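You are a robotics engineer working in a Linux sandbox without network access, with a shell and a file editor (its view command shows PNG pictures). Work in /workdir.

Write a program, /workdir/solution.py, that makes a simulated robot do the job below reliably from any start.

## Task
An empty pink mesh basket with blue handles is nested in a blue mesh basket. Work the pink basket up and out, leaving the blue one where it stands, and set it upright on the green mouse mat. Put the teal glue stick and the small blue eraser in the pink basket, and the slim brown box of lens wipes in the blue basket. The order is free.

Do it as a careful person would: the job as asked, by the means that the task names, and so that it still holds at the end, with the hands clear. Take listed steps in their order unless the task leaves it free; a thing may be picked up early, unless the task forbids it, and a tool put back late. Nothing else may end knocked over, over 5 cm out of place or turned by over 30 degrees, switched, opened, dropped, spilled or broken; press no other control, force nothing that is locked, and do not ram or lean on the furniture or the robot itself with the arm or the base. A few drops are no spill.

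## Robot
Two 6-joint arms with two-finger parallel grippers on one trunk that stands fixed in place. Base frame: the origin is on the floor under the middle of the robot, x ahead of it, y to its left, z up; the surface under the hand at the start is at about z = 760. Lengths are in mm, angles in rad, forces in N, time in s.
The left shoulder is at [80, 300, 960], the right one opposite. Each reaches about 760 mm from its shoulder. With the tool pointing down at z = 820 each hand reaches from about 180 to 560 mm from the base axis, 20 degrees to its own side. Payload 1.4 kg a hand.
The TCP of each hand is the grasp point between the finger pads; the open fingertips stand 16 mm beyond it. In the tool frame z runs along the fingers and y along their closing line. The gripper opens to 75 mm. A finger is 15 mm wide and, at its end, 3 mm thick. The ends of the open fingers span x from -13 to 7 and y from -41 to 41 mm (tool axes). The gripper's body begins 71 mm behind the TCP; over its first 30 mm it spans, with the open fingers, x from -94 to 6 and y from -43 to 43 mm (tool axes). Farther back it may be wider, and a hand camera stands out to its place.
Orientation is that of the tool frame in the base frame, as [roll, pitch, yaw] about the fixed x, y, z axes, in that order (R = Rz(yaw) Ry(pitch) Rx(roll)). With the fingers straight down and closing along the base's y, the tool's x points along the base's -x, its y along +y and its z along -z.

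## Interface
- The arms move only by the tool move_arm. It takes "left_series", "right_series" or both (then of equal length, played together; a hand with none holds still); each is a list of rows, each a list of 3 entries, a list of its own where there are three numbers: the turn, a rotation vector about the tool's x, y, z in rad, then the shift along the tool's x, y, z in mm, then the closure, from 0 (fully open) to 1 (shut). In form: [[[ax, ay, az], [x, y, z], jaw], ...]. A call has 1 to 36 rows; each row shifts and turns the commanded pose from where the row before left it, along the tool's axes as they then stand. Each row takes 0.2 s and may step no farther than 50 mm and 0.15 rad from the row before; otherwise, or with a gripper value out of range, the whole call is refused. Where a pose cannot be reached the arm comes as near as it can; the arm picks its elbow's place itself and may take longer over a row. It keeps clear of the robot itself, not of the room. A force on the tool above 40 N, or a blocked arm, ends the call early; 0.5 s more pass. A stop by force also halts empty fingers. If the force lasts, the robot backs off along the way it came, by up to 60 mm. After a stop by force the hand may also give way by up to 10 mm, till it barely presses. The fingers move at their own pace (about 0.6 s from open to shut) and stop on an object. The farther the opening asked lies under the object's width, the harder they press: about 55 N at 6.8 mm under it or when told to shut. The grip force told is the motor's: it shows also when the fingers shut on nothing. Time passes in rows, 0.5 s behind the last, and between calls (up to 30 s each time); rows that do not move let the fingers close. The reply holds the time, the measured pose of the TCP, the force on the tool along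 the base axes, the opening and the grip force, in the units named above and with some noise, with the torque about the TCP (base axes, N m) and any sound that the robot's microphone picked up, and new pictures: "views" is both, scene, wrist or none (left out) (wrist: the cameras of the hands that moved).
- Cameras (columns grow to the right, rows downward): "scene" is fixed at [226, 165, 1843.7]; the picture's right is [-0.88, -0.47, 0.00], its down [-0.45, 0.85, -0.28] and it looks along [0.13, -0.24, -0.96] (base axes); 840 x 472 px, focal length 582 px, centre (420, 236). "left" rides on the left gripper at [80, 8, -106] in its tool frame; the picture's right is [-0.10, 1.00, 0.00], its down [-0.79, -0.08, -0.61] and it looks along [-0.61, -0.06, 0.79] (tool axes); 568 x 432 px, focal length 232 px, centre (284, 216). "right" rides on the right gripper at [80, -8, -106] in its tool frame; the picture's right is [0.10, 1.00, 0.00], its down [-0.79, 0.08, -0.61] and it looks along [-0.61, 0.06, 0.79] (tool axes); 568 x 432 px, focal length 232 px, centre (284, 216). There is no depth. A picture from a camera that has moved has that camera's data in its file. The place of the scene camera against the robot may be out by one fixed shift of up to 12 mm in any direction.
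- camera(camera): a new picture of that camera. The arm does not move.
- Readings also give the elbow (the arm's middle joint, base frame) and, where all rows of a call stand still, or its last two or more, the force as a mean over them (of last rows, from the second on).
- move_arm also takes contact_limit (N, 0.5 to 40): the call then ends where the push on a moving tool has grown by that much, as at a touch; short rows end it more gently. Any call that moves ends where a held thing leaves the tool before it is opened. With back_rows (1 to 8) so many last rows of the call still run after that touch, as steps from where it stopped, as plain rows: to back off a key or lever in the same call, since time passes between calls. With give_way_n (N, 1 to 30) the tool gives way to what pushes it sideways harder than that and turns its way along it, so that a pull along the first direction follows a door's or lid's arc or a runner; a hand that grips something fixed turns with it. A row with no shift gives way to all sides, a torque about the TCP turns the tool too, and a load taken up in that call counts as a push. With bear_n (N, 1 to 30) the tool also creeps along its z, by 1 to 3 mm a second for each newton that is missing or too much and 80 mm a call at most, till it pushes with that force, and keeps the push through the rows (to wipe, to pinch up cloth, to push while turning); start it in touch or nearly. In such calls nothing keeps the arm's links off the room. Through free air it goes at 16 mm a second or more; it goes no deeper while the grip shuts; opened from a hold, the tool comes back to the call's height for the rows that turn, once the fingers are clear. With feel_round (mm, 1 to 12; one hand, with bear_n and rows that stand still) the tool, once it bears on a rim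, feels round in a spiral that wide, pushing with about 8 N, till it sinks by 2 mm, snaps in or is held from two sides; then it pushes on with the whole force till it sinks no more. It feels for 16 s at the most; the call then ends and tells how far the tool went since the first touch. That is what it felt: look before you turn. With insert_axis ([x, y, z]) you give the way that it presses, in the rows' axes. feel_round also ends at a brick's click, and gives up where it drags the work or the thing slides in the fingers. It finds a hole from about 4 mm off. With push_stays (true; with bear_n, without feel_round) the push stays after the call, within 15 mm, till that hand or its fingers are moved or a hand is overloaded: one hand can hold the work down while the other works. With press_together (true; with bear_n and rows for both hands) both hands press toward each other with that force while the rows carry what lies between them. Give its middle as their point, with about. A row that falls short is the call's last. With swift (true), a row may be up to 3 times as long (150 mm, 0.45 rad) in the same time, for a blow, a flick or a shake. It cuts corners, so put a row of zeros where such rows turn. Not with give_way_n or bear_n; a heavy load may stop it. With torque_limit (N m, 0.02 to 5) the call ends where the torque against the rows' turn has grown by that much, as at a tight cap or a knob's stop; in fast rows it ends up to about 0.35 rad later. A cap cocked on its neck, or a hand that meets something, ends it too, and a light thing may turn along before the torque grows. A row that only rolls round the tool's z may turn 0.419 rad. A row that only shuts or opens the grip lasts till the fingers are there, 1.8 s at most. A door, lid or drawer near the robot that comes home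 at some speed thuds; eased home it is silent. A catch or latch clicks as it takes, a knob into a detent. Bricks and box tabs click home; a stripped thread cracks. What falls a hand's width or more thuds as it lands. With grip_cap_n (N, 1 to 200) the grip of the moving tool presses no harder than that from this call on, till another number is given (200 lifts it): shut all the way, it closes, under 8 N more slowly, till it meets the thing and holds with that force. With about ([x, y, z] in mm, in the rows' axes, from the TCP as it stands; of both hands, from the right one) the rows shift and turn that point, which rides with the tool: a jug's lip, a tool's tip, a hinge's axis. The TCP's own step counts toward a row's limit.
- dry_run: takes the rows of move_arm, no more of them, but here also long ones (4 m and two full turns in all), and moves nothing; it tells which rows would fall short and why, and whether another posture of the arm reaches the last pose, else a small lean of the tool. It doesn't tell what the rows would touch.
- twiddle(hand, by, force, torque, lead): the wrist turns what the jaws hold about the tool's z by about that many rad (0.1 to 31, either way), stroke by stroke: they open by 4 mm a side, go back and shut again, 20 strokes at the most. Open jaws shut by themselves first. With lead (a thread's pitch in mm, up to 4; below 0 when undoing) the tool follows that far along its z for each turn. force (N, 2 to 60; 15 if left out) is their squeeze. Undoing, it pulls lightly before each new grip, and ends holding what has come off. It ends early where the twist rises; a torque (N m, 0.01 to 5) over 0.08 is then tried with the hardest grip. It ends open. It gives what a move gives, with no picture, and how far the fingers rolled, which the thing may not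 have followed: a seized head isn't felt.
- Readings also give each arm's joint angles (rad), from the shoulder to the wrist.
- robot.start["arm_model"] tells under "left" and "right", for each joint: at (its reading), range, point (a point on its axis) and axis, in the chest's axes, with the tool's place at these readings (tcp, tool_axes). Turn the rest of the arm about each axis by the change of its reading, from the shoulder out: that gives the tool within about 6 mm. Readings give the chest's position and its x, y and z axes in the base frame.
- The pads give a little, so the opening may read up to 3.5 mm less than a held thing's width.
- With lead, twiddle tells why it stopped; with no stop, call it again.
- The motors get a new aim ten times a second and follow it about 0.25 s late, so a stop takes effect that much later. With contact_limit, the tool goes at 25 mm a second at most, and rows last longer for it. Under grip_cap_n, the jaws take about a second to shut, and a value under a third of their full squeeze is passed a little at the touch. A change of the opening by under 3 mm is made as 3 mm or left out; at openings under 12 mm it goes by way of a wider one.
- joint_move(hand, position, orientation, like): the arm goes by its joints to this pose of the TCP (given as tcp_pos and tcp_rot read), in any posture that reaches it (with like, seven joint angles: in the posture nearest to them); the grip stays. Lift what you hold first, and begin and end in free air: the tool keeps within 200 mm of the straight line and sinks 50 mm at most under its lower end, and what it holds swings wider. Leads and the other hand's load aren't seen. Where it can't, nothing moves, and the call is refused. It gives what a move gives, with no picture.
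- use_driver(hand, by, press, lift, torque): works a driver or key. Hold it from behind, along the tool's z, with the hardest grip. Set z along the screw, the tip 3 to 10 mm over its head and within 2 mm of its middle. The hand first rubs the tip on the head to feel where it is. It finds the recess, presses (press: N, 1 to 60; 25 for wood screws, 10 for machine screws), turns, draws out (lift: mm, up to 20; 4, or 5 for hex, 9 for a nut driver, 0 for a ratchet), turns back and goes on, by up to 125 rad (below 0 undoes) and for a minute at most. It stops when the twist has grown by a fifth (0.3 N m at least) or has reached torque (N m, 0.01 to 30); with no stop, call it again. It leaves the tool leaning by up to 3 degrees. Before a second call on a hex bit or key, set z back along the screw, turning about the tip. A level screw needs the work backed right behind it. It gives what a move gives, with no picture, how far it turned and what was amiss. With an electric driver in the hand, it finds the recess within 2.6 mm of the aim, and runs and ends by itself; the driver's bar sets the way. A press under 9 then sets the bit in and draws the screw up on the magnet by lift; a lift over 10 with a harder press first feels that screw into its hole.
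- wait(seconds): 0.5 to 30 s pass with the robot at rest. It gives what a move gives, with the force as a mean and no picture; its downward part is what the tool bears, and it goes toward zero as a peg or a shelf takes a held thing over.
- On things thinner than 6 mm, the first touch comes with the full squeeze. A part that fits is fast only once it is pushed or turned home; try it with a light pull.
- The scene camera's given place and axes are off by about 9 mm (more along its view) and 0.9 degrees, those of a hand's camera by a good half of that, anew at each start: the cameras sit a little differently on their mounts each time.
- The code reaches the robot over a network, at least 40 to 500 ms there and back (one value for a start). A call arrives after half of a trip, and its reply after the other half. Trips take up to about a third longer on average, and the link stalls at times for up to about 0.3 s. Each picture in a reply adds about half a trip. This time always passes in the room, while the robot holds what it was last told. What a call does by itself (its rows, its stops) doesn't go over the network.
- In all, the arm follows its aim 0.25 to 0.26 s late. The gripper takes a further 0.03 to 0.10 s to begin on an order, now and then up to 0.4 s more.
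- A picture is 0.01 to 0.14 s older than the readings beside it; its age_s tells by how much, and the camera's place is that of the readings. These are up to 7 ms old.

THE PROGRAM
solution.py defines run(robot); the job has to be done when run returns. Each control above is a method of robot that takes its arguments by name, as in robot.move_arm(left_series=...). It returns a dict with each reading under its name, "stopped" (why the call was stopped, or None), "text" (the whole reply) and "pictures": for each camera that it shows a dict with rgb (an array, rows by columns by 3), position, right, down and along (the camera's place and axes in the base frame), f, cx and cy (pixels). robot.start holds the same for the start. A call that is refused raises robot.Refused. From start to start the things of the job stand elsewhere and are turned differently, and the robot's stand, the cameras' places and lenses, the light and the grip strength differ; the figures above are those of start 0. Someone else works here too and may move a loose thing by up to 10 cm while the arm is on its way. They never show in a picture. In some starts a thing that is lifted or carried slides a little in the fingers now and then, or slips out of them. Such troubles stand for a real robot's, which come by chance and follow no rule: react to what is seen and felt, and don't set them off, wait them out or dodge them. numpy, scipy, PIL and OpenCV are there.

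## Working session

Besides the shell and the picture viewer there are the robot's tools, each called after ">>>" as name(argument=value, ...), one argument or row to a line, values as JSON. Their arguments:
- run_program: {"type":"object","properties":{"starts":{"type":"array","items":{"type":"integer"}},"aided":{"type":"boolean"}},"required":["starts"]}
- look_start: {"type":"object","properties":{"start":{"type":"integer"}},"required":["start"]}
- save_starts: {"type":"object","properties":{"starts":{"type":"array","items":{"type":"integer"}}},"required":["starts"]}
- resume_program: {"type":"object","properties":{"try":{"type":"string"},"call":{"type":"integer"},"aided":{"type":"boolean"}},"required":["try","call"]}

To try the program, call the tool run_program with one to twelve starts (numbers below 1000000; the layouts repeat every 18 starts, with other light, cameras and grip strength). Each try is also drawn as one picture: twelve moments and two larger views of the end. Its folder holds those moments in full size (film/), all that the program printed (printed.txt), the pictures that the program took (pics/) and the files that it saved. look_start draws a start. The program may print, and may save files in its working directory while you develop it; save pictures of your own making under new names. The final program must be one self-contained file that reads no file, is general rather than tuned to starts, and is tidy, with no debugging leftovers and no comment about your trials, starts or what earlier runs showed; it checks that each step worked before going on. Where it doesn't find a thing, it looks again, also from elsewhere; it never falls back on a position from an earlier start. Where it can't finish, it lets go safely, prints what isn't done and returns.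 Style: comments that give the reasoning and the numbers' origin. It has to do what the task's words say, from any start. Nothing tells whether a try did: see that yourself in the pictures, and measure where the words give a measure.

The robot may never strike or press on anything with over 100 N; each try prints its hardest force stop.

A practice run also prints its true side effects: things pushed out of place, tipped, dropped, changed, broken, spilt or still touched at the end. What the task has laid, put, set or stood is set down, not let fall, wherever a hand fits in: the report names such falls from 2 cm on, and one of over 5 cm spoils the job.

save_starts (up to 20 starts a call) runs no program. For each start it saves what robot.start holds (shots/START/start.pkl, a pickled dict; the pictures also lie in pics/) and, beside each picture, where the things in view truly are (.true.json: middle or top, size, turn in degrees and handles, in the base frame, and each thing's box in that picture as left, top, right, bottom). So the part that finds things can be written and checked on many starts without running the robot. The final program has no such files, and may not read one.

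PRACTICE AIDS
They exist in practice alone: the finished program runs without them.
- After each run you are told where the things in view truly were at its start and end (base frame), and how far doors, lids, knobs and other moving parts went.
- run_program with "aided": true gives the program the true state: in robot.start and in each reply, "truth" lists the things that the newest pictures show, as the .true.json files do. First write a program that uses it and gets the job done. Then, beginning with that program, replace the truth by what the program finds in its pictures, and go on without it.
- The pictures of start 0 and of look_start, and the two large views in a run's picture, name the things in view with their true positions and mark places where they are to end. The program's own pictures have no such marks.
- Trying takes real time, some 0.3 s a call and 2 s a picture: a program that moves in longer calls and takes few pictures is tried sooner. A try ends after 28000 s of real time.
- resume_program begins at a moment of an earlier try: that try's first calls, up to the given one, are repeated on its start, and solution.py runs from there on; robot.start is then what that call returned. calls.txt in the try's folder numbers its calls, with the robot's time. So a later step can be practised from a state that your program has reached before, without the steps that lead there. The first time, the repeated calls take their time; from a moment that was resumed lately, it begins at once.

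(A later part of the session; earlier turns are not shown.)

```bash
cd /workdir && cat dev/p3_see.py
```

```text
# ---------------------------------------------------------------- pictures

def camera_pose(picture):
    axes = np.transpose([picture["right"], picture["down"], picture["along"]])
    return pose(picture["position"], turn(turn_of(axes)))


def disc(radius):
    return cv2.getStructuringElement(cv2.MORPH_ELLIPSE, (2 * int(radius) + 1,) * 2)


def steep(rays):
    """Do these lines of sight fall by 27 degrees or more? At flatter ones shapes can't be told apart."""
    return np.all(rays[..., 2] < -0.45 * np.linalg.norm(rays, axis=-1))


def beyond_outline(corners, points):
    """Signed distance in pixels of points from the convex outline round the corners."""
    hull = corners[cv2.convexHull(corners.astype(np.float32), returnPoints=False).ravel()]
    side = np.roll(hull, -1, 0) - hull
    normal = side[:, ::-1] * [1, -1] / np.maximum(np.hypot(*side.T), 1e-9)[:, None]
    return (points @ normal.T - (hull * normal).sum(axis=1)).max(axis=1)


class View:
    """A picture, sorted by colour. Poses that go in are in the camera's axes."""

    def __init__(self, picture, white=None, arm=None):
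        self.arm = arm   # the arm that carries the camera
        self.f, self.centre = picture["f"], np.array([picture["cx"], picture["cy"]])
        self.shape = picture["rgb"].shape[:2]
        rgb = cv2.GaussianBlur(picture["rgb"].astype(np.float32), (0, 0), 0.8)
        self.white = self.desk_colour(rgb, camera_pose(picture)) if white is None else white
        self.rgb = rgb / self.white
        red, green, blue = self.rgb.transpose(2, 0, 1)
        # Colour ratios against the desk don't change with light, shade or the camera's cast. As
        # (redness, blueness): desk and fingers (0, 0), mat (-0.26, -2), box (0.25, -0.05), eraser
        # (-0.09, 0.3), cap (-0.6, 0.07), pink basket (0.12, 0.07), blue basket (-0.2, 0.15).
        # The limits lie between these; 0.04 keeps the grain of dark pixels small.
        redness, blueness = (np.log((c + 0.04) / (green + 0.04)) for c in (red, blue))
        light, vividness = self.rgb.mean(axis=2), np.hypot(redness, blueness)
        self.black = ((light < 0.38) & (vividness < 0.12)).astype(np.uint8)
        robot = cv2.morphologyEx(self.black, cv2.MORPH_OPEN, disc(3))
        self.hidden = cv2.dilate(robot, disc(4))
        self.hidden[:4] = self.hidden[-4:] = self.hidden[:, :4] = self.hidden[:, -4:] = 1
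        masks = {
            "green": blueness < -0.5,
            "brown": (redness > 0.13) & (blueness < 0.02) & (blueness > -0.2) & (light < 0.8),
            "blue": (blueness > 0.19) & (redness > -0.2) & (redness < 0.02),
            "teal": (redness < -0.2) & (blueness > -0.2) & (blueness < -0.35 * redness),
            "basket": (blueness > 0.03) & (vividness > 0.06) & (blue - green > 0.02) & (redness > -0.4)
                      | (redness > 0.05) & (blueness > -0.25),   # the mat's light turns pink walls yellowish
            "pink": (redness > 0.07) & (blueness > 0.04) & (blueness < 0.14),
            "slate": (redness < -0.13) & (redness > -0.38) & (blueness > 0.08) & (blueness < 0.22)}
        self.masks = {name: cv2.morphologyEx(mask.astype(np.uint8), cv2.MORPH_OPEN, np.ones((3, 3)))
                      for name, mask in masks.items()}
        # Blur leaves the middle of an edge in place in plain differences, unlike in the ratios; but
        # only the ratio keeps the eraser's shaded sides with its bright top.
        self.contrasts = {"green": green - blue, "brown": red - green, "blue": blueness,
                          "teal": green - red, "basket": blue - green + np.abs(red - green)}

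    def desk_colour(self, rgb, camera):
        """The desk is the bright, grey majority of what lies in the plane before the robot."""
        plane = np.mgrid[330:750:6, -600:600:6, DESK:DESK + 1].reshape(3, -1).T
        u, v = self.project(np.linalg.inv(camera), plane).astype(int).T
        inside = (u >= 0) & (u < self.shape[1]) & (v >= 0) & (v < self.shape[0])
        pixels = rgb[v[inside], u[inside]]
        pixels = pixels[pixels.min(axis=1) >= 0.65 * pixels.max(axis=1)]
        return np.median(pixels[pixels[:, 1] >= 0.8 * np.percentile(pixels[:, 1], 90)], axis=0)

    def project(self, T, points):
        """Pixels of those points that lie in front of the camera."""
        points = apply(T, points)
        points = points[points[:, 2] > 10]
        return self.centre + self.f * points[:, :2] / points[:, 2:]

    def rays(self, pixels):
        return np.c_[(pixels - self.centre) / self.f, np.ones(len(pixels))]

    def silhouette(self, T, hulls):
        mask = np.zeros(self.shape, np.uint8)
        for hull in hulls:
            corners = self.project(T, hull)
            if len(corners) > 2:
                cv2.fillConvexPoly(mask, cv2.convexHull(corners.astype(np.int32)), 1)
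        return mask

    def away(self, thing, T):
        """Each pixel's distance in mm from the thing's silhouette, and the scale there."""
        pixels_per_mm = self.f / np.linalg.norm(T[:3, 3])
        pixels = cv2.distanceTransform(1 - self.silhouette(T, thing.hulls), cv2.DIST_L2, 3)
        return np.minimum(pixels, 1e4) / pixels_per_mm, pixels_per_mm

    def trace(self, thing, T, hidden, gate):
        """Points on the edge of the thing's colour, within gate mm of where T puts it."""
        away, pixels_per_mm = self.away(thing, T)
        mask = self.masks[thing.colour] & (away < gate)
        mask = cv2.morphologyEx(mask, cv2.MORPH_CLOSE, disc(2 + 3 * pixels_per_mm))   # slits, glints, print
        contours = cv2.findContours(mask, cv2.RETR_EXTERNAL, cv2.CHAIN_APPROX_NONE)[0]
        least = max([0.03 * cv2.contourArea(c) for c in contours] + [25])
        edge = [np.zeros((0, 2))]
        for contour in (c[:, 0] for c in contours if cv2.contourArea(c) >= least):
            side = np.roll(contour, -3, 0) - np.roll(contour, 3, 0)
            outward = side[:, ::-1] * [-1, 1] / np.maximum(np.hypot(*side.T), 1)[:, None]
            u, v = contour.T
            keep = (hidden[v, u] == 0) & (away[v, u] < gate - 2 / pixels_per_mm)
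            contour, outward = contour[keep], outward[keep]
            # Put each point where the contrast falls most steeply within 3 pixels.
            offsets = np.arange(-2.5, 3.6, 0.5)
            probes = contour[:, None] + offsets[:, None] * outward[:, None]
            fall = -np.diff(map_coordinates(self.contrasts[thing.colour], probes.T[::-1], order=1).T)
            fall = np.maximum(fall - 0.5 * fall.max(axis=1, keepdims=True), 0) + 1e-9
            edge.append(contour + 0.5 + outward * (fall @ (offsets[1:] - 0.25) / fall.sum(axis=1))[:, None])
        return np.vstack(edge)

    def match(self, thing, placed, prior, hidden, least_in_view=0.3):
        """Fit the thing's silhouette to the picture.

        placed(d) is its pose for the unknowns d, which have the covariance prior. Gives the share
        of the visible outline that fits, d and its covariance; None if too little is in view."""
        count = len(prior)

        def misses(d):
            # A last unknown lets the whole edge lie a little inside or outside, as blur makes it.
            T = placed(d[:count])
            outlines = [corners for corners in (self.project(T, h) for h in thing.hulls) if len(corners) > 2]
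            return np.min([beyond_outline(c, sample) for c in outlines] or [np.full(len(sample), 99.)], 0) - d[-1]

        stiffness = np.linalg.inv(block_diag(prior, 0.5 ** 2))
        probes = np.diag(np.r_[np.sqrt(np.diag(prior)), 0.5] * 0.01)
        d = np.zeros(count + 1)
        # An edge is found to 0.6 pixels, and the shapes are right to 0.5 mm.
        blur = np.hypot(0.6, 0.5 * self.f / np.linalg.norm(placed(d[:count])[:3, 3]))
        spread = np.linalg.norm([distance(placed(step), placed(d[:count])) for step in np.linalg.cholesky(prior).T])
        # First as far round as the thing may be, then close to the first result. The tolerances are
        # multiples of the blur; points farther off than that count less.
        for gate, tolerances in ((min(12 + 2 * spread, 60), (50, 25, 25, 12, 12, 6)), (12, (6, 4, 3, 2.2, 2.2))):
            edge = self.trace(thing, placed(d[:count]), hidden, gate)
            if len(edge) < 25:
                return None
            sample = edge[::1 + len(edge) // 200]
            for tolerance in tolerances:
                miss = misses(d)
                rates = np.transpose([(misses(d + probe) - miss) / probe.sum() for probe in probes])
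                trust = 1 / (1 + (miss / blur / tolerance) ** 2)
                # Neighbours err alike, so an outline counts as 20 measurements.
                weighted = rates.T * trust * 20 / len(sample) / blur ** 2
                covariance = np.linalg.inv(weighted @ rates + stiffness)
                d = d - covariance @ (weighted @ miss + stiffness @ d)
        away, _ = self.away(thing, placed(d[:count]))
        inside = (away == 0).astype(np.uint8)
        rim = inside > cv2.erode(inside, disc(1), borderValue=0)
        visible = np.count_nonzero(rim & (hidden == 0))
        if visible < max(25, least_in_view * np.count_nonzero(rim)):
            return None
        # Colour that runs on beyond the outline belongs to something larger.
        coloured = away[(self.masks[thing.colour] > hidden) & (away < 15)]
        quality = trust.mean() * len(edge) / visible * np.sum(coloured < 4) / max(len(coloured), 1)
        dev_match(self, thing, edge, placed(d[:count]), quality, visible / np.count_nonzero(rim))  #DEV
        return quality, d[:count], covariance[:count, :count]

    def detail(self, T, points):
        """How much contrast there is in and right round the silhouette of some points."""
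        region = cv2.dilate(self.silhouette(T, [points]), disc(2)) > self.hidden
        slope = np.hypot(*np.gradient(self.rgb.mean(axis=2)))
        return np.sqrt(slope[region]).sum() / max(region.sum(), 1)

    def fingertips(self, mount, opening):
        """The camera's mount, shifted till the fingers' ends lie where the picture shows them."""
        dark = cv2.morphologyEx(self.black, cv2.MORPH_OPEN, np.ones((2, 2)))
        sides, goals = [], []
        for side in (-1, 1):
            corner = np.array([[3.2, side * (opening / 2 + 3.2), TIP[2]]])   # the rounded end, as the camera sees it
            u, v = self.project(np.linalg.inv(mount), corner)[0].astype(int)
            # 25 pixels are three times the mount's error; the finger comes in from below.
            _, labels, stats, _ = cv2.connectedComponentsWithStats(dark[v - 25:v + 45, u - 30:u + 30])
            rows, columns = np.nonzero(labels == np.argmax(np.r_[0, stats[1:, cv2.CC_STAT_AREA]]))
            end = rows < rows.min() + 5
            if rows.min() == 0 or np.ptp(columns[end]) > 14:
                return mount   # something dark lies behind the finger
            ray = mount[:3, :3] @ self.rays(np.array([[u - 29.5 + columns[end].mean(), v - 25 + rows.min()]]))[0]
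            across = np.eye(3) - np.outer(ray, ray) / (ray @ ray)
            sides.append(across)
            goals.append(across @ corner[0])
        return pose(np.linalg.solve(sum(sides), sum(goals)), mount[:3, :3])


# ---------------------------------------------------------------- the map

class World:
    """Where the things are and how the cameras and arms err, with one covariance for it all."""
    SLACK = variances(2.0, 0.35 * DEG)   # play and sag of an arm, beyond the errors of its joints
    ANYWHERE = np.diag([40, 40, 30 * DEG]) ** 2   # x, y and turn of a thing that is seen anew
    CREEP = np.diag([0.7, 0.7, 0.3 * DEG]) ** 2   # how far a thing may have got unnoticed

    def __init__(self, robot, arms, things):
        self.robot, self.arms, self.things = robot, arms, things
        self.scene = camera_pose(robot.start["pictures"]["scene"])
        # Each camera keeps its exposure and cast, and at the start each has much bare desk in view.
        first = {name: View(picture) for name, picture in robot.start["pictures"].items()}
        self.whites = {name: view.white for name, view in first.items()}
        blocks = {"scene": variances(9, 0.9 * DEG)}   # from the task
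        for arm in arms:
            arm.mount = first[arm.side].fingertips(arm.mount, arm.opening)
            # By the task the hand errs by several degrees but the fingertips by millimetres only:
            # offsets of 3 degrees in the joints, which largely cancel at the fingers. The errors
            # change with the posture, by up to 3 % of a joint's travel.
            free, rates = np.eye(6) * (3 * DEG) ** 2, arm.chain(arm.q)[1][:3]
            gain = free @ rates.T @ np.linalg.inv(rates @ free @ rates.T + np.eye(3) * 4 ** 2)
            blocks[arm] = block_diag(free - gain @ rates @ free, np.eye(6) * 0.025 ** 2, self.SLACK)
        blocks.update({thing: self.ANYWHERE for thing in things})
        ends = np.cumsum([len(block) for block in blocks.values()])
        self.index = {key: np.arange(end - len(blocks[key]), end) for key, end in zip(blocks, ends)}
        self.covariance = block_diag(*blocks.values())
        self.last_look = {arm: arm.read for arm in arms}

    def view(self, arm=None):
        """A new picture of an arm's camera, or of the scene camera."""
        name = arm.side if arm else "scene"
        reply = self.robot.camera(camera=name)
        dev_view(self, arm, reply)  #DEV
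        if arm:
            # The slack is another one after a move, the more so the farther the arm went.
            kept = 0.8 * np.exp(-distance(arm.read, self.last_look[arm]) / 150)
            self.last_look[arm] = arm.read
            arm.slack *= kept
            self.covariance = self.faded(self.index[arm][-6:], kept, self.SLACK)
        return View(reply["pictures"][name], self.whites[name], arm)

    def faded(self, index, kept, fresh):
        """The covariance with some unknowns partly (or, with kept = 0, wholly) drawn anew."""
        covariance = self.covariance.copy()
        covariance[index] *= kept
        covariance[:, index] *= kept
        covariance[np.ix_(index, index)] += (1 - kept ** 2) * fresh
        return covariance

    def put(self, thing, T):
        """Note that a thing has been moved to about T."""
        thing.pose = T
        self.covariance = self.faded(self.index[thing], 0, self.ANYWHERE / 16)

    def camera(self, view):
        return view.arm.tool @ view.arm.mount if view.arm else self.scene

    def hidden(self, view, thing, T):
        """Where the edge of a thing at T can't be told: behind the robot, behind nearer things,
        and before things of its own colour."""
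        to_camera, cover = np.linalg.inv(self.camera(view)), np.zeros(view.shape, np.uint8)
        others = {other: other.pose for other in self.known(Basket, Item)}
        others.update({arm.load: arm.tool @ arm.hold for arm in self.arms if arm.load})
        depth = np.linalg.norm(apply(to_camera @ T, thing.body.mean(axis=0)))
        for other, place in others.items():
            if other is thing or other in self.known(Basket) and isinstance(thing, Item) and other.holds(T):
                continue   # a basket's inside is seen from above
            nearer = np.linalg.norm(apply(to_camera @ place, other.body.mean(axis=0))) < depth
            if nearer or isinstance(thing, Mat) or thing.colour == "basket" and other.colour != "teal":
                cover |= view.silhouette(to_camera @ place, other.hulls + [other.body])
        return view.hidden | cv2.dilate(cover, disc(3))

    def fit(self, view, thing, T, covariance, least_in_view=0.3):
        """Fit a thing near T together with the camera. Gives (quality, pose, change, covariance)
        for accept, or None if the picture doesn't bear it out."""
        arm = view.arm
        anchor, mount = (arm.tool, arm.mount) if arm else (self.scene, np.eye(4))
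        rates = np.zeros((9, len(covariance)))   # the anchor's step and the thing's, by all unknowns
        rates[:6, self.index[arm or "scene"]] = arm.rates() if arm else np.eye(6)
        rates[6:, self.index[thing]] = np.eye(3)
        prior = rates @ covariance @ rates.T

        def placed(d):
            return np.linalg.inv(nudged(anchor, d[:6]) @ mount) @ nudged(T, np.r_[d[6:8], 0, 0, 0, d[8]])

        found = view.match(thing, placed, prior, self.hidden(view, thing, T), least_in_view)
        if found is None:
            return None
        quality, d, posterior = found
        dev_fit(thing, quality, d, d @ np.linalg.solve(prior, d))  #DEV
        if quality < thing.good_fit or d @ np.linalg.solve(prior, d) > 30:   # 30: once in 2000 by chance
            return None
        gain = covariance @ rates.T @ np.linalg.inv(prior)
        return quality, T, gain @ d, covariance - gain @ (prior - posterior) @ gain.T

    def accept(self, thing, fit):
        _, thing.pose, change, self.covariance = fit
        for key, index in self.index.items():
            d = change[index]
            if key == "scene":
                self.scene = nudged(self.scene, d)
            elif isinstance(key, Arm):
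                key.errors += d.reshape(3, 6)
            elif key.pose is not None:
                key.pose = nudged(key.pose, np.r_[d[:2], 0, 0, 0, d[2]])

    def guesses(self, view, thing, rest):
        """Poses of a thing that might explain the patches of its colour."""
        camera = self.camera(view)
        mask = cv2.morphologyEx(view.masks[thing.hallmark], cv2.MORPH_CLOSE, disc(4))
        patches = cv2.findContours(mask, cv2.RETR_EXTERNAL, cv2.CHAIN_APPROX_NONE)[0]
        for patch in sorted(patches, key=cv2.contourArea)[-6:]:
            shape = apply(rest, thing.hulls[-1])
            middle = (shape.max(axis=0) + shape.min(axis=0)) / 2
            rays = view.rays(patch[:, 0] + 0.5) @ camera[:3, :3].T
            if not steep(rays):
                continue
            spots = camera[:3, 3] + rays * ((DESK + middle[2] - camera[2, 3]) / rays[:, 2:])
            centre, sides, degrees = cv2.minAreaRect(spots[:, :2].astype(np.float32))
            # Only what a hand can get at from above, and what has about the right size, is worth a fit.
            reach = min(np.linalg.norm(centre - arm.pivots[0, :2]) for arm in self.arms)
            if centre[0] < 150 or reach > 630 or not 0.4 < max(sides) / np.ptp(shape, axis=0).max() < 2.5:
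                continue
            for yaw in (degrees, degrees + 90):
                both = [pose(self.ground(centre, thing), turn(Z * (yaw + half) * DEG))
                        @ pose(-middle * [1, 1, 0]) @ rest for half in (0, 180)]
                # The outline doesn't tell on which side of its cap a lying glue stick is. That is the
                # side with room for it, and there the one with shading and print rather than bare desk.
                yield max(both, key=lambda T: (self.room(apply(T, thing.body), [thing]) > -8,
                                               view.detail(np.linalg.inv(camera) @ T, thing.body)))

    def ground(self, spot, thing):
        """The point under (x, y) on which a thing would lie: on the desk, the mat or a basket's floor."""
        point = np.r_[spot[:2], DESK]
        for other in self.known(Mat, Basket):
            if other.holds(pose(point)) and max(thing.size) < max(other.size):
                point[2] = max(point[2], other.pose[2, 3] + other.FLOOR)
        return point

    def known(self, *kinds):
        return [thing for thing in self.things if thing.pose is not None and isinstance(thing, kinds)]

    def seek(self, view, thing):
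        """The best fit for a thing: where it was, near there (someone may have moved it by 100 mm),
        or, if its place isn't known, anywhere."""
        anew = self.faded(self.index[thing], 0, self.ANYWHERE)
        in_sight = thing.pose is not None and steep(thing.pose[:3, 3] - self.camera(view)[:3, 3])
        fit = in_sight and self.fit(view, thing, thing.pose, self.covariance)
        if fit and fit[0] > 0.8:
            return fit
        # A new place has to fit clearly better than the old one, a rarer rest than the usual one.
        for rest, bonus in zip(thing.rests, (0.08, 0.16)):
            places = [T for T in self.guesses(view, thing, rest)
                      if thing.pose is None or distance(T, thing.pose) < 150]
            if in_sight and rest is thing.rest_at(thing.pose):
                places.append(thing.pose)
            fits = [self.fit(view, thing, T, anew, 0.5) for T in places]
            best = max(filter(None, fits), key=lambda f: f[0], default=None)
            if best and best[0] > (fit[0] if fit else thing.good_fit) + bonus:
                fit = best
        return fit

    def observe(self, view):
        """Correct the map by a picture. Gives the things that were seen."""
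        if view.arm and view.arm.load:
            self.observe_load(view)
        carried = [arm.load for arm in self.arms] + [thing.inner for thing in self.things]
        seen = []
        for thing in self.things:   # the large ones come first: they tell most about the camera
            index = self.index[thing]
            self.covariance[np.ix_(index, index)] += self.CREEP
            fit = thing not in carried and self.seek(view, thing)
            if fit:
                self.accept(thing, fit)
                seen.append(thing)
        dev_seen(self, view, seen)  #DEV
        return seen

    def observe_load(self, view):
        """Correct how a thing sits in the fingers: it can slide between them and pivot about y,
        and a basket's wall also bends."""
        arm, to_camera, hidden = view.arm, np.linalg.inv(view.arm.mount), view.hidden.copy()
        if isinstance(arm.load, Basket):
            prior = variances([4, 1, 4], np.array([4, 6, 3]) * DEG)
        else:
            prior = variances([3, 1, 5], np.array([1, 2, 1]) * DEG)
            # Between the fingers a thing is in shade, and is seen so flatly that glare greys it.
            hidden[int(view.project(to_camera, TIP[None])[0, 1]) + 12:] = 1
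        found = view.match(arm.load, lambda d: to_camera @ nudged(arm.hold, d), prior, hidden, 0.2)
        dev_load(arm, found)  #DEV
        if found and found[0] > 0.65:
            arm.hold = nudged(arm.hold, found[1])

    def shows_inside(self, view, basket, other):
        """Does the other basket's colour fill this one's opening more than its own does?"""
        opening = view.silhouette(np.linalg.inv(self.camera(view)) @ basket.pose, basket.hulls[1:2])
        return np.sum(opening & view.masks[other.hallmark]) > np.sum(opening & view.masks[basket.hallmark])

    def room(self, points, ignored=()):
        """Least distance of a set of points (or of each of several sets) from the things."""
        rooms = [thing.room(points).min(axis=-1) for thing in self.known(Basket, Item) if thing not in ignored]
        return np.min(rooms + [np.full(points.shape[:-2], 100.)], axis=0)
```

```bash
cd /workdir && cat dev/p4_job.py dev/p5_run.py
```

```text
# ---------------------------------------------------------------- choosing grips and places

ENOUGH = 15.0   # room round the hand beyond which more is no gain; errors are about 3 mm
TIGHT = 3.0     # least room with which a move is made
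ABOVE = 45.0    # height over a grip from which the last look is taken; the fingers are still clear


def opening_for(thing, hold):
    """Opening on the way in: 11 mm to spare on either side, more round a wall with its handle."""
    return 48.0 if isinstance(thing, Basket) else width_across(thing, hold) + 22


def grips_on(thing):
    """(cost, tool pose) of the ways to take a thing; a cost of 1 is worth 1 mm of room."""
    T = thing.pose
    if isinstance(thing, Basket):
        # Pinch a wall of the top basket 25 mm under the rim, with the fingers along its slope. The
        # long walls carry the handles' hinges, so the short ones come first.
        top, basket, depth = thing.top_pose(), thing.inner or thing, thing.size[2] - 25
        for axis, side, way, pitch in product((0, 1), (-1, 1), (-1, 1), (20, 28, 36, 44)):
            slope = np.arctan((basket.RIM - basket.foot)[axis] / 2 / basket.WALL_HEIGHT)
            outward = side * top[:3, axis]
            tip = top[:3, 3] + outward * basket.half_at(np.array(depth))[axis] + Z * depth
            yield 8 * axis + (pitch - 20) / 8, hand_at(tip, heading_of(outward) + way * 90 * DEG,
                                                       pitch * DEG, way * slope)
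    elif thing.stands(T):
        # Take the top 28 mm. At 30 degrees the wedge of the finger points straight down.
        for heading, pitch in product(range(0, 360, 15), (30, 22, 38)):
            yield abs(pitch - 30) / 4, hand_at(T[:3, 3] + Z * (thing.size[0] / 2 - 28), heading * DEG, pitch * DEG)
    else:
        # At 22 degrees both the fingers' flare and the camera clear the rim when set into a basket.
        for way, along, pitch, roll in product((1, -1), (0, -0.18, 0.18), (22, 15, 30, 38), (0, -9, 9)):
            tool = hand_at(T[:3, 3] + T[:3, 0] * along * thing.size[0], heading_of(way * T[:3, 0]),
                           pitch * DEG, roll * DEG)
            tips = apply(tool, hand_points(opening_for(thing, np.linalg.inv(tool) @ T)))[:, 2].min()
            cost = abs(pitch - 22) / 5 + abs(roll) / 2 + abs(along) * thing.size[0] / 4
            yield cost, shifted(tool, Z * (thing.lowest(T) + 3 - tips))


def spots_on(target, thing):
    """(cost, x, y) of the spots for a thing's middle, in the target's axes."""
    if isinstance(target, Mat):
        # 30 mm off the middle, the whole foot is still on the mat. The hands reach best into a basket
        # that stands a little toward the robot.
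        best = -15 * target.pose[0, :2]
        return [(np.linalg.norm(spot - best) / 8, *spot) for spot in product(range(-30, 31, 15), repeat=2)]
    spots = product((0, -7, 7, -14, 14, -22, 22, -30, 30, -38, 38), (0, -8, 8, -16, 16))
    # The eraser keeps out of the middle, which leaves the other end for the glue stick.
    return [(np.hypot(x, y) / 30 + thing.shares * max(0, 16 - abs(x)) / 2, x, y) for x, y in spots]


def clouds(tools, points):
    """The points in tool axes, at each of several tool poses."""
    tools = np.asarray(tools)
    return points @ tools[:, :3, :3].transpose(0, 2, 1) + tools[:, None, :3, 3]


class Planner:
    def __init__(self, world):
        self.world = world

    def room(self, tools, points, ignored):
        """Least room for the points on the way straight down to each tool pose."""
        cloud = clouds(tools, points)
        return np.min([self.world.room(cloud + Z * rise, ignored) for rise in (0, 25, 55)], axis=0)

    def grips(self, thing, ignored=()):
        """(merit, arm, tool pose) of the grips that have room, the best first."""
        costs, tools = zip(*grips_on(thing))
        hand = hand_points(opening_for(thing, np.linalg.inv(tools[0]) @ thing.pose))
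        rooms = self.room(tools, hand, [thing, *ignored])
        merits = np.minimum(rooms, ENOUGH) - costs
        options = [(merit - arm.strain(tool), arm, tool) for merit, room, tool in zip(merits, rooms, tools)
                   for arm in self.world.arms if room > TIGHT]
        return sorted(options, key=lambda option: -option[0])

    def place(self, arm, thing, rest, hold, target, ignored=()):
        """(merit, tool pose) of the best way to set a held thing down on the target, or None.
        With no target, that is on a free spot of the desk."""
        base, spots = (target.pose @ pose(Z * target.FLOOR), spots_on(target, thing)) if target else self.free_spots()
        is_basket, ignored = isinstance(thing, Basket), [thing, *ignored]
        candidates = list(product(range(0, 360, 90 if is_basket else 30), spots))
        tools = np.array([base @ pose([x, y, 0], turn(Z * yaw * DEG)) @ rest @ np.linalg.inv(hold)
                          for yaw, (_, x, y) in candidates])
        costs = np.array([spot[0] + arm.strain(tool) for (_, spot), tool in zip(candidates, tools)])
        if arm.load:   # keep to the way the hand is turned, unless another one is clearly better
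            now = arm.tool
            costs += [angle(tool, now) / (20 * DEG) for tool in tools]
        load = clouds(tools, apply(hold, thing.body))
        rooms = self.world.room(load, ignored)
        if isinstance(target, Basket):   # the load may come 5 mm closer to the walls, whose slope guides it
            rooms = np.minimum(self.world.room(load, ignored + [target]), target.depth_within(load).min(axis=1) + 5)
        # Outside the baskets, keep wider of other things: the hand has yet to get at them.
        merits = np.minimum(rooms / (1 if isinstance(target, Basket) else 3 if target else 6), ENOUGH) - costs
        hand = hand_points(opening_for(thing, hold) - 8)
        # A flat thing may come down a little aslant, where the arm can't hold it level.
        lean = 0 if is_basket or thing.stands(rest) else 16 * DEG
        best, misses = (-np.inf, None), Counter()
        for i in np.argsort(-merits):
            yaw = candidates[i][0]
            if merits[i] < best[0] or rooms[i] < TIGHT or misses[yaw] > 3:
                continue
            if self.room(tools[i:i + 1], hand, ignored)[0] < max(TIGHT, best[0] + costs[i]):
                continue
            tool = arm.within_reach(tools[i], lean)
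            if tool is None:
                misses[yaw] += 1
                continue
            tool = shifted(tool, Z * (base[2, 3] - thing.lowest(tool @ hold)))
            room = self.room([tool], hand, ignored)[0]
            merit = min(merits[i], room - costs[i]) - angle(tool, tools[i]) / (3 * DEG)
            if room > TIGHT and merit > best[0]:
                best = merit, tool
        return None if best[1] is None else best

    def free_spots(self):
        """A base pose and spots on the bare desk, in the strip where the things were seen to stand."""
        xs = [thing.pose[0, 3] for thing in self.world.known(Item, Basket)]
        base = pose([(min(xs) + max(xs)) / 2, 0, DESK])
        spots = [(0, x, y) for x, y in product(np.linspace(-0.5, 0.5, 4) * np.ptp(xs), range(-450, 451, 50))]
        return base, [spot for spot in spots if not any(
            other.holds(shifted(base, [*spot[1:], 0])) for other in self.world.known(Mat, Basket))]

    def transfer(self, thing, target, ignored=()):
        """(arm, tool pose) of the best grip with which the thing can also be set down, or None."""
        top, T, options, placeless = thing.inner or thing, thing.top_pose(), [], Counter()
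        for merit, arm, tool in self.grips(thing, ignored):
            # Three good grips of each arm are compared; ten with no place to go to rule an arm out.
            if sum(arm is option[1] for option in options) == 3 or placeless[arm] == 10:
                continue
            if arm.solve(tool) is not None and arm.solve(shifted(tool, Z * ABOVE)) is not None:
                place = self.place(arm, top, top.rest_at(T), np.linalg.inv(tool) @ T, target, ignored)
                if place:
                    options.append((merit + place[0], arm, tool))
                else:
                    placeless[arm] += 1
        dev_plan(thing, options)  #DEV
        return max(options, key=lambda option: option[0])[1:] if options else None


# ---------------------------------------------------------------- the job

class Job:
    def __init__(self, robot):
        self.arms = [Arm(robot, side) for side in ("right", "left")]
        # Sizes are measured on the things. The carton gets the lightest grip.
        self.mat = Mat()
        self.blue = Basket("blue basket", "slate", foot=(128., 89.))
        self.pink = Basket("pink basket", "pink", foot=(123., 78.5))
        self.blue.nest(self.pink)
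        box = Item("box of lens wipes", (112., 36., 17.), "brown", squeeze=10)
        eraser = Item("eraser", (56., 27., 16.), "blue", squeeze=15, shares=True)
        stick = Stick()
        # In this order: the eraser needs the hand deep in the basket, where the stick would be in its way.
        self.goals = {self.pink: self.mat, eraser: self.pink, stick: self.pink, box: self.blue}
        self.world = World(robot, self.arms, [self.mat, self.blue, self.pink, box, eraser, stick])
        self.planner = Planner(self.world)

    # ---- getting about

    def clear(self, arm, T):
        """T, raised till the hand and its load pass 20 mm over the tallest thing: the nested
        baskets, later the glue stick on a basket's floor."""
        level = DESK + (124 if self.blue.inner else 102) + 20
        return shifted(T, Z * max(0, level - apply(T, arm.points())[:, 2].min()))

    def rise(self, arm, pace=10):
        if distance(self.clear(arm, arm.tool), arm.tool) > 8:
            arm.go(self.clear(arm, arm.tool), pace)

    def swing(self, arm, T):
        """Go up and across to the clear height over T. Turning the joints evenly keeps the wrist
        within its range and the hand off the robot."""
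        self.rise(arm)
        path = np.linspace(arm.posture, arm.posture_for(self.clear(arm, T)), 6)[1:]
        if arm.play([arm.posture_for(self.clear(arm, arm.chain(q)[0])) for q in path], 25):
            raise Setback(f"the {arm.side} hand ran into something")

    def park(self, *arms):
        """Swing arms outward, out of the other one's way and out of the scene camera's view."""
        for arm in arms:
            outward = np.sign(arm.pivots[0, 1])
            T = hand_at(np.array([200, 600 * outward, DESK + 160]), 65 * DEG * outward, 10 * DEG)
            if distance(arm.tool, self.clear(arm, T)) > 60:
                self.swing(arm, T)

    def travel(self, arm, T):
        self.park(*(other for other in self.arms if other is not arm))
        self.swing(arm, T)

    # ---- looking

    def look(self, arm):
        return self.world.observe(self.world.view(arm))

    def survey(self):
        """Map everything anew with the scene camera."""
        self.park(*self.arms)
        view = self.world.view()
        if self.pink.pose is None and self.blue.pose is not None \
                and self.world.shows_inside(view, self.blue, self.pink):
            self.blue.nest(self.pink)   # it has slipped back
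        self.world.observe(view)

    def source(self, thing):
        """What stands for a thing on the map: the nested baskets are seen as one."""
        return self.blue if thing is self.blue.inner else thing

    def find(self, thing):
        """Seek a thing with the scene camera, then with the hands: in the baskets and over the desk."""
        if self.source(thing).pose is None:
            self.survey()
        spots = [basket.pose[:2, 3] + X[:2] * 20 for basket in self.world.known(Basket) if isinstance(thing, Item)]
        # A hand's picture covers about 230 by 500 mm of the desk from this height.
        for x, y in spots + [(330, 400), (470, 400), (470, 130), (330, 130),
                             (330, -130), (470, -130), (470, -400), (330, -400)]:
            if self.source(thing).pose is not None:
                return
            arm = min(self.arms, key=lambda arm: abs(arm.pivots[0, 1] - y))
            tip = np.array([x, y, DESK + 160])
            self.travel(arm, hand_at(tip, arm.bearing(tip), 25 * DEG))
            self.look(arm)
        if self.source(thing).pose is None:
            raise Setback(f"the {thing.name} was not found")

    # ---- handling

    def pick(self, arm, thing, tool):
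        """Take a thing (of nested baskets, the inner one) at the planned tool pose and lift it."""
        grip, hold = np.linalg.inv(thing.pose) @ tool, np.linalg.inv(tool) @ thing.top_pose()
        opening = opening_for(thing, hold)
        self.travel(arm, backed(shifted(tool, Z * ABOVE), 60))
        arm.set_jaw(opening)
        # Look, move over the thing and look again, till hand and thing are in line.
        for _ in range(4):
            if thing not in self.look(arm):
                thing.pose = None
                raise Setback(f"the {thing.name} is not where it was")
            planned, tool = tool, thing.pose @ grip
            if distance(tool, planned) > 60 or angle(tool, planned) > 15 * DEG \
                    or self.planner.room([tool], hand_points(opening), [thing])[0] < TIGHT - 2:
                raise Setback(f"things lie otherwise than planned round the {thing.name}")
            if distance(arm.tool, shifted(tool, Z * ABOVE)) < 13:
                break
            arm.go(shifted(tool, Z * ABOVE))
        dev_note('descend', arm, tool)  #DEV
        arm.lower(tool)
        dev_note('at grip', arm, tool, look=self.world)  #DEV
        if distance(arm.tool, tool) > 9:
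            raise Setback(f"the fingers were stopped on their way round the {thing.name}")
        top = thing.inner or thing
        arm.set_jaw(0, grip_cap_n=top.squeeze)
        if not arm.grips(top, hold):
            arm.set_jaw(opening)
            raise Setback(f"the fingers did not close on the {top.name}")
        # Closing centres the thing between the fingers; along them it stays where it was.
        hold[[0, 2], 3] = (np.linalg.inv(arm.tool) @ thing.top_pose())[[0, 2], 3]
        arm.load, arm.hold, top.pose = top, hold, None
        if thing.inner:
            thing.nest(None)
            self.rise(arm, pace=6)
            if thing not in self.look(arm):
                dlog('BLUE NOT SEEN')  #DEV
        self.rise(arm, pace=6)
        dev_note('lifted', arm, tool, look=self.world)  #DEV

    def put(self, arm, rest, target, ignored=()):
        """Set the held thing down on the target (None: on the bare desk) and check that it is there."""
        thing, looked_from, sought = arm.load, None, target is None
        for _ in range(7):
            plan = self.planner.place(arm, thing, rest, arm.hold, target, ignored)
            if plan is None:
                raise Setback(f"there is no room to set the {thing.name} down")
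            tool = plan[1]
            dev_note('place', arm, tool)  #DEV
            if looked_from is None or distance(tool, looked_from) > 35 or angle(tool, looked_from) > 35 * DEG:
                self.travel(arm, tool)
                arm.go(self.clear(arm, tool))
                looked_from = tool
                if target not in self.look(arm) and not sought:   # someone may have moved it
                    looked_from, sought, target.pose = None, True, None
                    self.find(target)
                continue
            arm.go(self.clear(arm, tool), within=5)
            arm.lower(shifted(tool, Z * -5))   # by as much as the floor's height may be off
            dev_note('down', arm, tool, look=self.world)  #DEV
            # The thing may have slid 15 mm down in the fingers, or may rest on an ignored one.
            if arm.tool[2, 3] < tool[2, 3] + 15 + sum(other.size[2] for other in ignored):
                self.release(arm, rest)
                if thing not in self.look(arm):
                    thing.pose = None
                return
            looked_from = None   # it met something above the floor: go up and look again
        raise Setback(f"the {thing.name} did not get down to its place")

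    def release(self, arm, rest):
        thing, T = arm.load, arm.tool @ arm.hold
        arm.load = None
        yaw = heading_of((T @ np.linalg.inv(rest))[:3, 0])
        self.world.put(thing, pose(self.world.ground(T[:3, 3], thing), turn(Z * yaw)) @ rest)
        arm.set_jaw(opening_for(thing, arm.hold) - 8)
        self.rise(arm, pace=8)

    def move(self, thing, target):
        """Bring a thing to its target; or, if something is in the way, put that aside."""
        self.find(thing)
        self.find(target)
        if self.is_done(thing):
            return
        source, ignored = self.source(thing), []
        plan = self.planner.transfer(source, target)
        for other in self.world.known(Item):
            if plan or other is thing or not self.planner.transfer(source, target, [other]):
                continue
            if self.is_done(other) and not other.stands(other.pose):   # the thing may lie on it in the basket
                ignored, plan = [other], self.planner.transfer(source, target, [other])
            elif aside := self.planner.transfer(other, None):
                source, target, plan = other, None, aside
        if plan is None:
            raise Setback(f"no grip was found for the {thing.name}")
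        arm, rest = plan[0], source.rest_at(source.pose)
        try:
            self.pick(arm, source, plan[1])
            self.put(arm, rest, target, ignored)
        finally:
            if arm.load:
                self.let_go(arm, rest)

    def let_go(self, arm, rest):
        """Get rid of a load without dropping it: on a free spot, or else straight down."""
        try:
            self.put(arm, rest, None)
        except Setback:
            if arm.load:
                arm.lower(shifted(arm.tool, Z * (DESK - 5 - arm.load.lowest(arm.tool @ arm.hold))))
                self.release(arm, rest)

    # ---- the whole

    def is_done(self, thing):
        target = self.goals[thing]
        if thing.pose is None or target.pose is None:
            return False
        return target.holds(thing.pose, thing.foot[1] / 2 if target is self.mat else 0)

    def work(self):
        """Work on the first open goal till a fresh survey shows none; six setbacks end a goal."""
        setbacks, surveyed = Counter(), False
        self.survey()
        for _ in range(40):
            # Nothing can be sorted while the baskets are nested.
            open_goals = [thing for thing in self.goals if not self.is_done(thing) and setbacks[thing] < 6
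                          and (thing is self.pink or not self.blue.inner)]
            if not open_goals and surveyed:
                return
            surveyed = False
            try:
                if open_goals:
                    dlog('MOVE', open_goals[0].name)  #DEV
                    self.move(open_goals[0], self.goals[open_goals[0]])
                else:
                    self.survey()
                    surveyed = True
            except Setback as setback:
                print(f"Setback: {setback}.")
                dlog('SETBACK', setback)  #DEV
                setbacks.update(open_goals[:1])


def run(robot):
    job = Job(robot)
    try:
        job.work()
    except (Setback, robot.Refused) as trouble:
        print(f"Gave up: {trouble}")
    for thing, target in job.goals.items():
        if not job.is_done(thing):
            print(f"Not done: the {thing.name} is not known to be on or in the {target.name}.")
```

```bash
cd /workdir && cat dev/hooks.py dev/wrap.py dev/t16.py dev/ed.py dev/replay.py dev/mont.py; ls runs | tail -12
```

```text
# ---- development hooks (not part of the final program)
import os, pickle, time
DEV = dict(n=0, truth={}, log=[], t=0, over=None, out=None, draw=True, verbose=False, dir='.', matches=[], events=[])
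def dlog(*a):
    if DEV['out'] is None: DEV['out'] = open(DEV['dir'] + '/dev.txt', 'w')
    print(*a, file=DEV['out'], flush=True)
def f1(v): return np.array2string(np.asarray(v, float), precision=1, suppress_small=True, max_line_width=200)
def dev_move(arm, rows, options, reply):
    DEV['t'] = reply['t']; s = arm.side
    dlog(f"  [{reply['t']:.0f}s #{DEV.get('calls')}] {s[0]} {len(rows)}r {''.join(k[0] for k in options)} tool {f1(arm.tool[:3,3])} open {arm.opening} F {reply[s+'_contact_force']}", ('STOP ' + reply['stopped'].replace('the force on the tool changed by as much as was asked; the commanded pose now lies on the row', 'touch')[11:150].replace("'s line, as far along as the tool got", '')) if reply['stopped'] else '',
         ' '.join(l for l in reply['text'].split('\n') if 'sound' in l or 'hear' in l))
def dev_truth(reply):
    DEV['truth'] = {t['name']: t for t in reply.get('truth', []) if 'centre' in t and ('size' in t or 'mat' in t['name'])}
def dev_view(world, arm, reply):
    DEV['n'] += 1; dev_truth(reply); DEV['matches'] = []
    DEV['events'].append(dict(n=DEV['n'], side=arm and arm.side, reply=reply, arms=dev_arms(world), nested=any(t.inner for t in world.things), unknown=[t.name for t in world.things if t.pose is None]))
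def dev_arms(world): return {a.side: (a.read, a.q, a.opening, a.load and a.load.name, a.hold) for a in world.arms}
_put = World.put
def dev_put(world, thing, T):
    a = min(world.arms, key=lambda a: distance(a.tool, T))
    DEV['events'].append(dict(put=thing.name, side=a.side, hold=np.linalg.inv(a.tool) @ T, arms=dev_arms(world))); _put(world, thing, T)
World.put = dev_put
def dev_match(view, thing, edge, T, q, vis):
    DEV['matches'].append((thing, edge, T, q, vis))
def dev_fit(thing, q, d, m):
    if DEV['verbose'] or m > 20 and q > .75: dlog(f'      fit {thing.name} q {q:.2f} maha {m:.1f} {f1(d[:3])} {f1(d[3:6]/DEG)} {f1(d[6:8])} {d[8]/DEG:.1f}')
NAMES = {'nested baskets': 'blue basket', 'eraser': 'blue eraser', 'box of lens wipes': 'lens wipes box'}
def dev_err(thing, T):
    t = DEV['truth'].get(NAMES.get(thing.name, thing.name))
    if not t: return ''
    c = apply(T, Z * 39.5) if isinstance(thing, Basket) else T[:3, 3]
    dy = (heading_of(T[:3, 0]) / DEG - t['yaw'] - (90 if thing.name == 'eraser' else 0) + 90) % 180 - 90
    return f"e{np.round(c - t['centre']).astype(int)}".replace('  ', ' ').replace('  ', ' ') + ('' if isinstance(thing, Stick) else f"{dy:.0f}d") + (f" tilt{t['tilt']}" if t['tilt'] else '')
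def dev_load(arm, found):
    T = arm.tool @ (nudged(arm.hold, found[1]) if found else arm.hold)
    dlog(f"    load {arm.load.name}", found and f"q {found[0]:.2f} {f1(found[1][:3])} {f1(found[1][3:]/DEG)}", f"tilt {np.arccos(np.abs(T[2,:3]).max())/DEG:.0f}", dev_err(arm.load, T))
def dev_seen(world, view, seen):
    wanted = [t for t in world.things if t.pose is None and t not in [a.load for a in world.arms] + [o.inner for o in world.things]]
    best = {}
    if DEV['events']: DEV['events'][-1]['wanted'] = [t.name for t in wanted]
    for m in DEV['matches']:
        if m[0] not in best or m[3] > best[m[0]][3]: best[m[0]] = m
    a = view.arm
    dlog(f"  V{DEV['n']} {a.side if a else 'scene'}:", '; '.join(f"{t.name[:4]} q{best[t][3]:.2f}/{best[t][4]:.1f} " + (f"{dev_err(t, t.pose) or np.round(t.pose[:3,3]).astype(int)}" if t in seen else 'NO') for t in world.things if t in best and not (a and t is a.load)),
         '-' + ','.join(t.name[:4] for t in wanted if t not in seen) if any(t not in seen for t in wanted) else '')
    if DEV['draw']:
        im = np.clip(view.rgb * 170, 0, 255).astype(np.uint8)
        for t, edge, T, q, vis in best.values():
            for h in t.hulls:
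                c = view.project(T, h)
                if len(c) > 2: cv2.polylines(im, [cv2.convexHull(((c - .5) * 16).astype(np.int32))], True, (255, 255, 0) if t in seen else (0, 255, 255), 1, cv2.LINE_AA, 4)
            for u, v in edge[::2].astype(int): im[min(v, im.shape[0] - 1), min(u, im.shape[1] - 1)] = (255, 0, 0)
        cv2.imwrite(f"{DEV['dir']}/v{DEV['n']:03d}.jpg", im[..., ::-1], [1, 90])
def dev_hpr(T):
    z = T[:3, 2]; h = heading_of(np.cross(T[:3, 1], Z)); zz = turn(-Z * h) @ z
    return f"{np.round(T[:3,3]).astype(int)} h{h/DEG:.0f} p{np.arctan2(zz[0], np.hypot(zz[1], zz[2]))/DEG:.0f} r{np.arctan2(zz[1], -zz[2])/DEG:.0f}"
def dev_plan(thing, options):
    dlog('  PLAN', thing.name, ' | '.join(f"{m:.1f} {a.side[0]} {dev_hpr(T)}" for m, a, T in sorted(options, key=lambda o: -o[0])[:2]))
class Recorder:
    def __init__(s, robot): s.r, s.start, s.Refused = robot, robot.start, robot.Refused; DEV['log'].append(('start', {}, robot.start)); DEV['calls'] = 0
    def __getattr__(s, name):
        def call(**k):
            rep = getattr(s.r, name)(**k); DEV['calls'] += 1; DEV['log'].append((name, k, rep)); return rep
        return call
def dev_note(what, arm, tool, look=None):
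    dlog(f"  {what}: want {dev_hpr(tool)} off {f1(step_between(tool, arm.tool)[:3])} {f1(step_between(tool, arm.tool)[3:]/DEG)}")
    if look and DEV.get('extra'):
        rep = look.robot.camera(camera=arm.side); dev_truth(rep); DEV['n'] += 1
        cv2.imwrite(f"{DEV['dir']}/v{DEV['n']:03d}.jpg", np.clip(View(rep['pictures'][arm.side], look.whites[arm.side]).rgb * 170, 0, 255).astype(np.uint8)[..., ::-1], [1, 90])
        dlog(f"  X{DEV['n']}", '; '.join(f"{k[:9]} {np.round(t['centre']).astype(int)} y{t['yaw']:.0f} t{t['tilt']}" for k, t in DEV['truth'].items() if k in ('pink basket', 'blue basket', 'glue stick', 'blue eraser', 'lens wipes box')), ('held ' + dev_err(arm.load, arm.tool @ arm.hold)) if arm.load else '')
_run = run
def run(robot):
    import traceback
    r = Recorder(robot)
    try: _run(r)
    except Exception: dlog(traceback.format_exc()); print(traceback.format_exc()[-600:])
    finally:
        dlog('END', DEV['t'], 'cpu', time.process_time()); pickle.dump((DEV['log'], DEV['events']), open('log.pkl', 'wb'))
# planner on the true layouts
from data import load,STARTS
from replay import code,Fake
import numpy as np,sys,time
S=code(); globals().update({k:v for k,v in S.__dict__.items() if not k.startswith('__') and k!='code'})
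DEV['dir']='off'
def layout(s):
    st,T=load(s); T={**load(s+18)[1],**T}; job=Job(Fake(st)); mat,blue,pink,box,er,stick=job.world.things
    def at(n,dy=0): t=T[n]; return pose([*t['centre'][:2],DESK],turn(Z*(t['yaw']+dy)*DEG))
    mat.pose=at('green mouse mat'); blue.pose=at('blue basket' if 'blue basket' in T else 'pink basket'); box.pose=at('lens wipes box')@box.rests[0]; er.pose=at('blue eraser',90)@er.rests[0]; stick.pose=at('glue stick')@stick.rests[0]
    return job
if __name__=='__main__':
  for s in (list(map(int,sys.argv[1:])) or range(18)):
    job=layout(s); P,w=job.planner,job.world; line=f'{s:2d}'
    for thing,target in job.goals.items():
        seen=job.source(thing); t0=time.process_time(); p=P.transfer(seen,target)
        if not p: line+=f' | {thing.name} NO PLAN'; continue
        arm,tool=p; T0=seen.top_pose(); hold=np.linalg.inv(tool)@T0
        r1=P.room([tool],hand_points(opening_for(thing,hold)),[seen])[0]
        m,pl=P.place(arm,thing,thing.rest_at(T0),hold,target)
        r2=P.room([pl],hand_points(opening_for(thing,hold)-8),[thing])[0]; r3=w.room(apply(pl@hold,thing.body),[thing])
        thing.pose=pl@hold; tilt=np.arccos(min(1,np.abs(thing.pose[2,:3]).max()))/DEG
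        job.blue.nest(None); hp=lambda T: dev_hpr(T).split('] ')[1].replace(' ','')
        line+=f" | {arm.side[0]} {hp(tool)} {r1:.0f}>{hp(pl).split('p')[0]} {r2:.0f},{r3:.0f} @{','.join(str(int(v)) for v in np.round(apply(np.linalg.inv(target.pose),thing.pose[:3,3])[:2]))}"+(f' t{tilt:.0f}' if tilt>1 else '')
    print(line)
def sub(p, pairs):
    p='/workdir/dev/'+p; s=open(p).read()
    for a,b in pairs:
        assert s.count(a)==1,(p,a,s.count(a))
        s=s.replace(a,b)
    open(p,'w').write(s)
def between(p,a,b,new):
    p='/workdir/dev/'+p; s=open(p).read(); i=s.index(a); j=s.index(b,i) if b else len(s); open(p,'w').write(s[:i]+new+s[j:])
"""Replay the pictures of recorded runs through the present perception code."""
import sys, os, pickle, types, glob
os.chdir('/workdir'); sys.path.insert(0, 'dev')
def code(extra=''):
    m = types.ModuleType('sol')
    src = ''.join(open(f'dev/{p}.py').read() for p in ('p1_geom', 'p2_arm', 'p3_see', 'p4_job', 'p5_run', 'hooks'))
    exec(compile(src + extra, 'sol', 'exec'), m.__dict__); return m
class Fake:
    Refused = RuntimeError
    def __init__(s, start): s.start = start
    def camera(s, camera): return s.reply
def replay(run, S, out=None, draw=True, upto=999, each=None):
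    log, events = pickle.load(open(f'{run}/log.pkl', 'rb'))
    d = out or f'off/{os.path.basename(run)}'; os.makedirs(d, exist_ok=True)
    S.DEV.update(n=0, dir=d, out=None, draw=draw, events=[])
    r = Fake(log[0][2]); job = S.Job(r); W = job.world
    by = {t.name: t for t in W.things}; arms = {a.side: a for a in W.arms}
    for e in events:
        for side, (read, q, opening, load, hold) in e['arms'].items():
            a = arms[side]; a.read, a.q, a.opening = read, q, opening
            if load and (a.load is not by[load]): a.hold = hold; by[load].pose = None
            a.load = by[load] if load else None
        if 'put' in e:
            a = arms[e['side']]; t = by[e['put']]; T = a.tool @ e['hold']; rest = t.rest_at(T)
            yaw = S.heading_of((T @ S.np.linalg.inv(rest))[:3, 0])
            S._put(W, t, S.pose(W.ground(T[:3, 3], t), S.turn(S.Z * yaw)) @ rest); continue
        if e['n'] > upto: break
        if bool(job.blue.inner) != e['nested']: job.blue.nest(job.pink if e['nested'] else None)
        r.reply = e['reply']; S.DEV['n'] = e['n'] - 1
        a = arms.get(e['side'])
        v = W.view(a)
        seen = W.observe(v)
        if each: each(e, job, v, seen)
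    return job
if __name__ == '__main__':
    S = code()
    for run in sys.argv[1:]: replay(run, S)
import sys
from PIL import Image, ImageDraw
def mont(files,out,cols=3,gain=1.6,scale=1.0):
    ims=[Image.open(f).convert('RGB') for f in files]
    ims=[i.resize((int(i.width*scale),int(i.height*scale)),Image.LANCZOS) for i in ims]
    w=max(i.width for i in ims);h=max(i.height for i in ims)
    M=Image.new('RGB',(w*cols,h*((len(ims)+cols-1)//cols)))
    for k,(i,f) in enumerate(zip(ims,files)):
        i=i.point(lambda v:min(255,int(v*gain))); ImageDraw.Draw(i).text((4,4),f.split('/')[-1],fill=(255,255,0)); M.paste(i,(w*(k%cols),h*(k//cols)))
    M.save(out)
if __name__=='__main__':
    mont(sys.argv[4:],'pics/v.png',int(sys.argv[1]),float(sys.argv[2]),float(sys.argv[3]))
003_start0
004_start0
006_start0
006_start4
007_start0
008_start0
009_start0
009_start1
009_start2
009_start3
009_start4
009_start5
```

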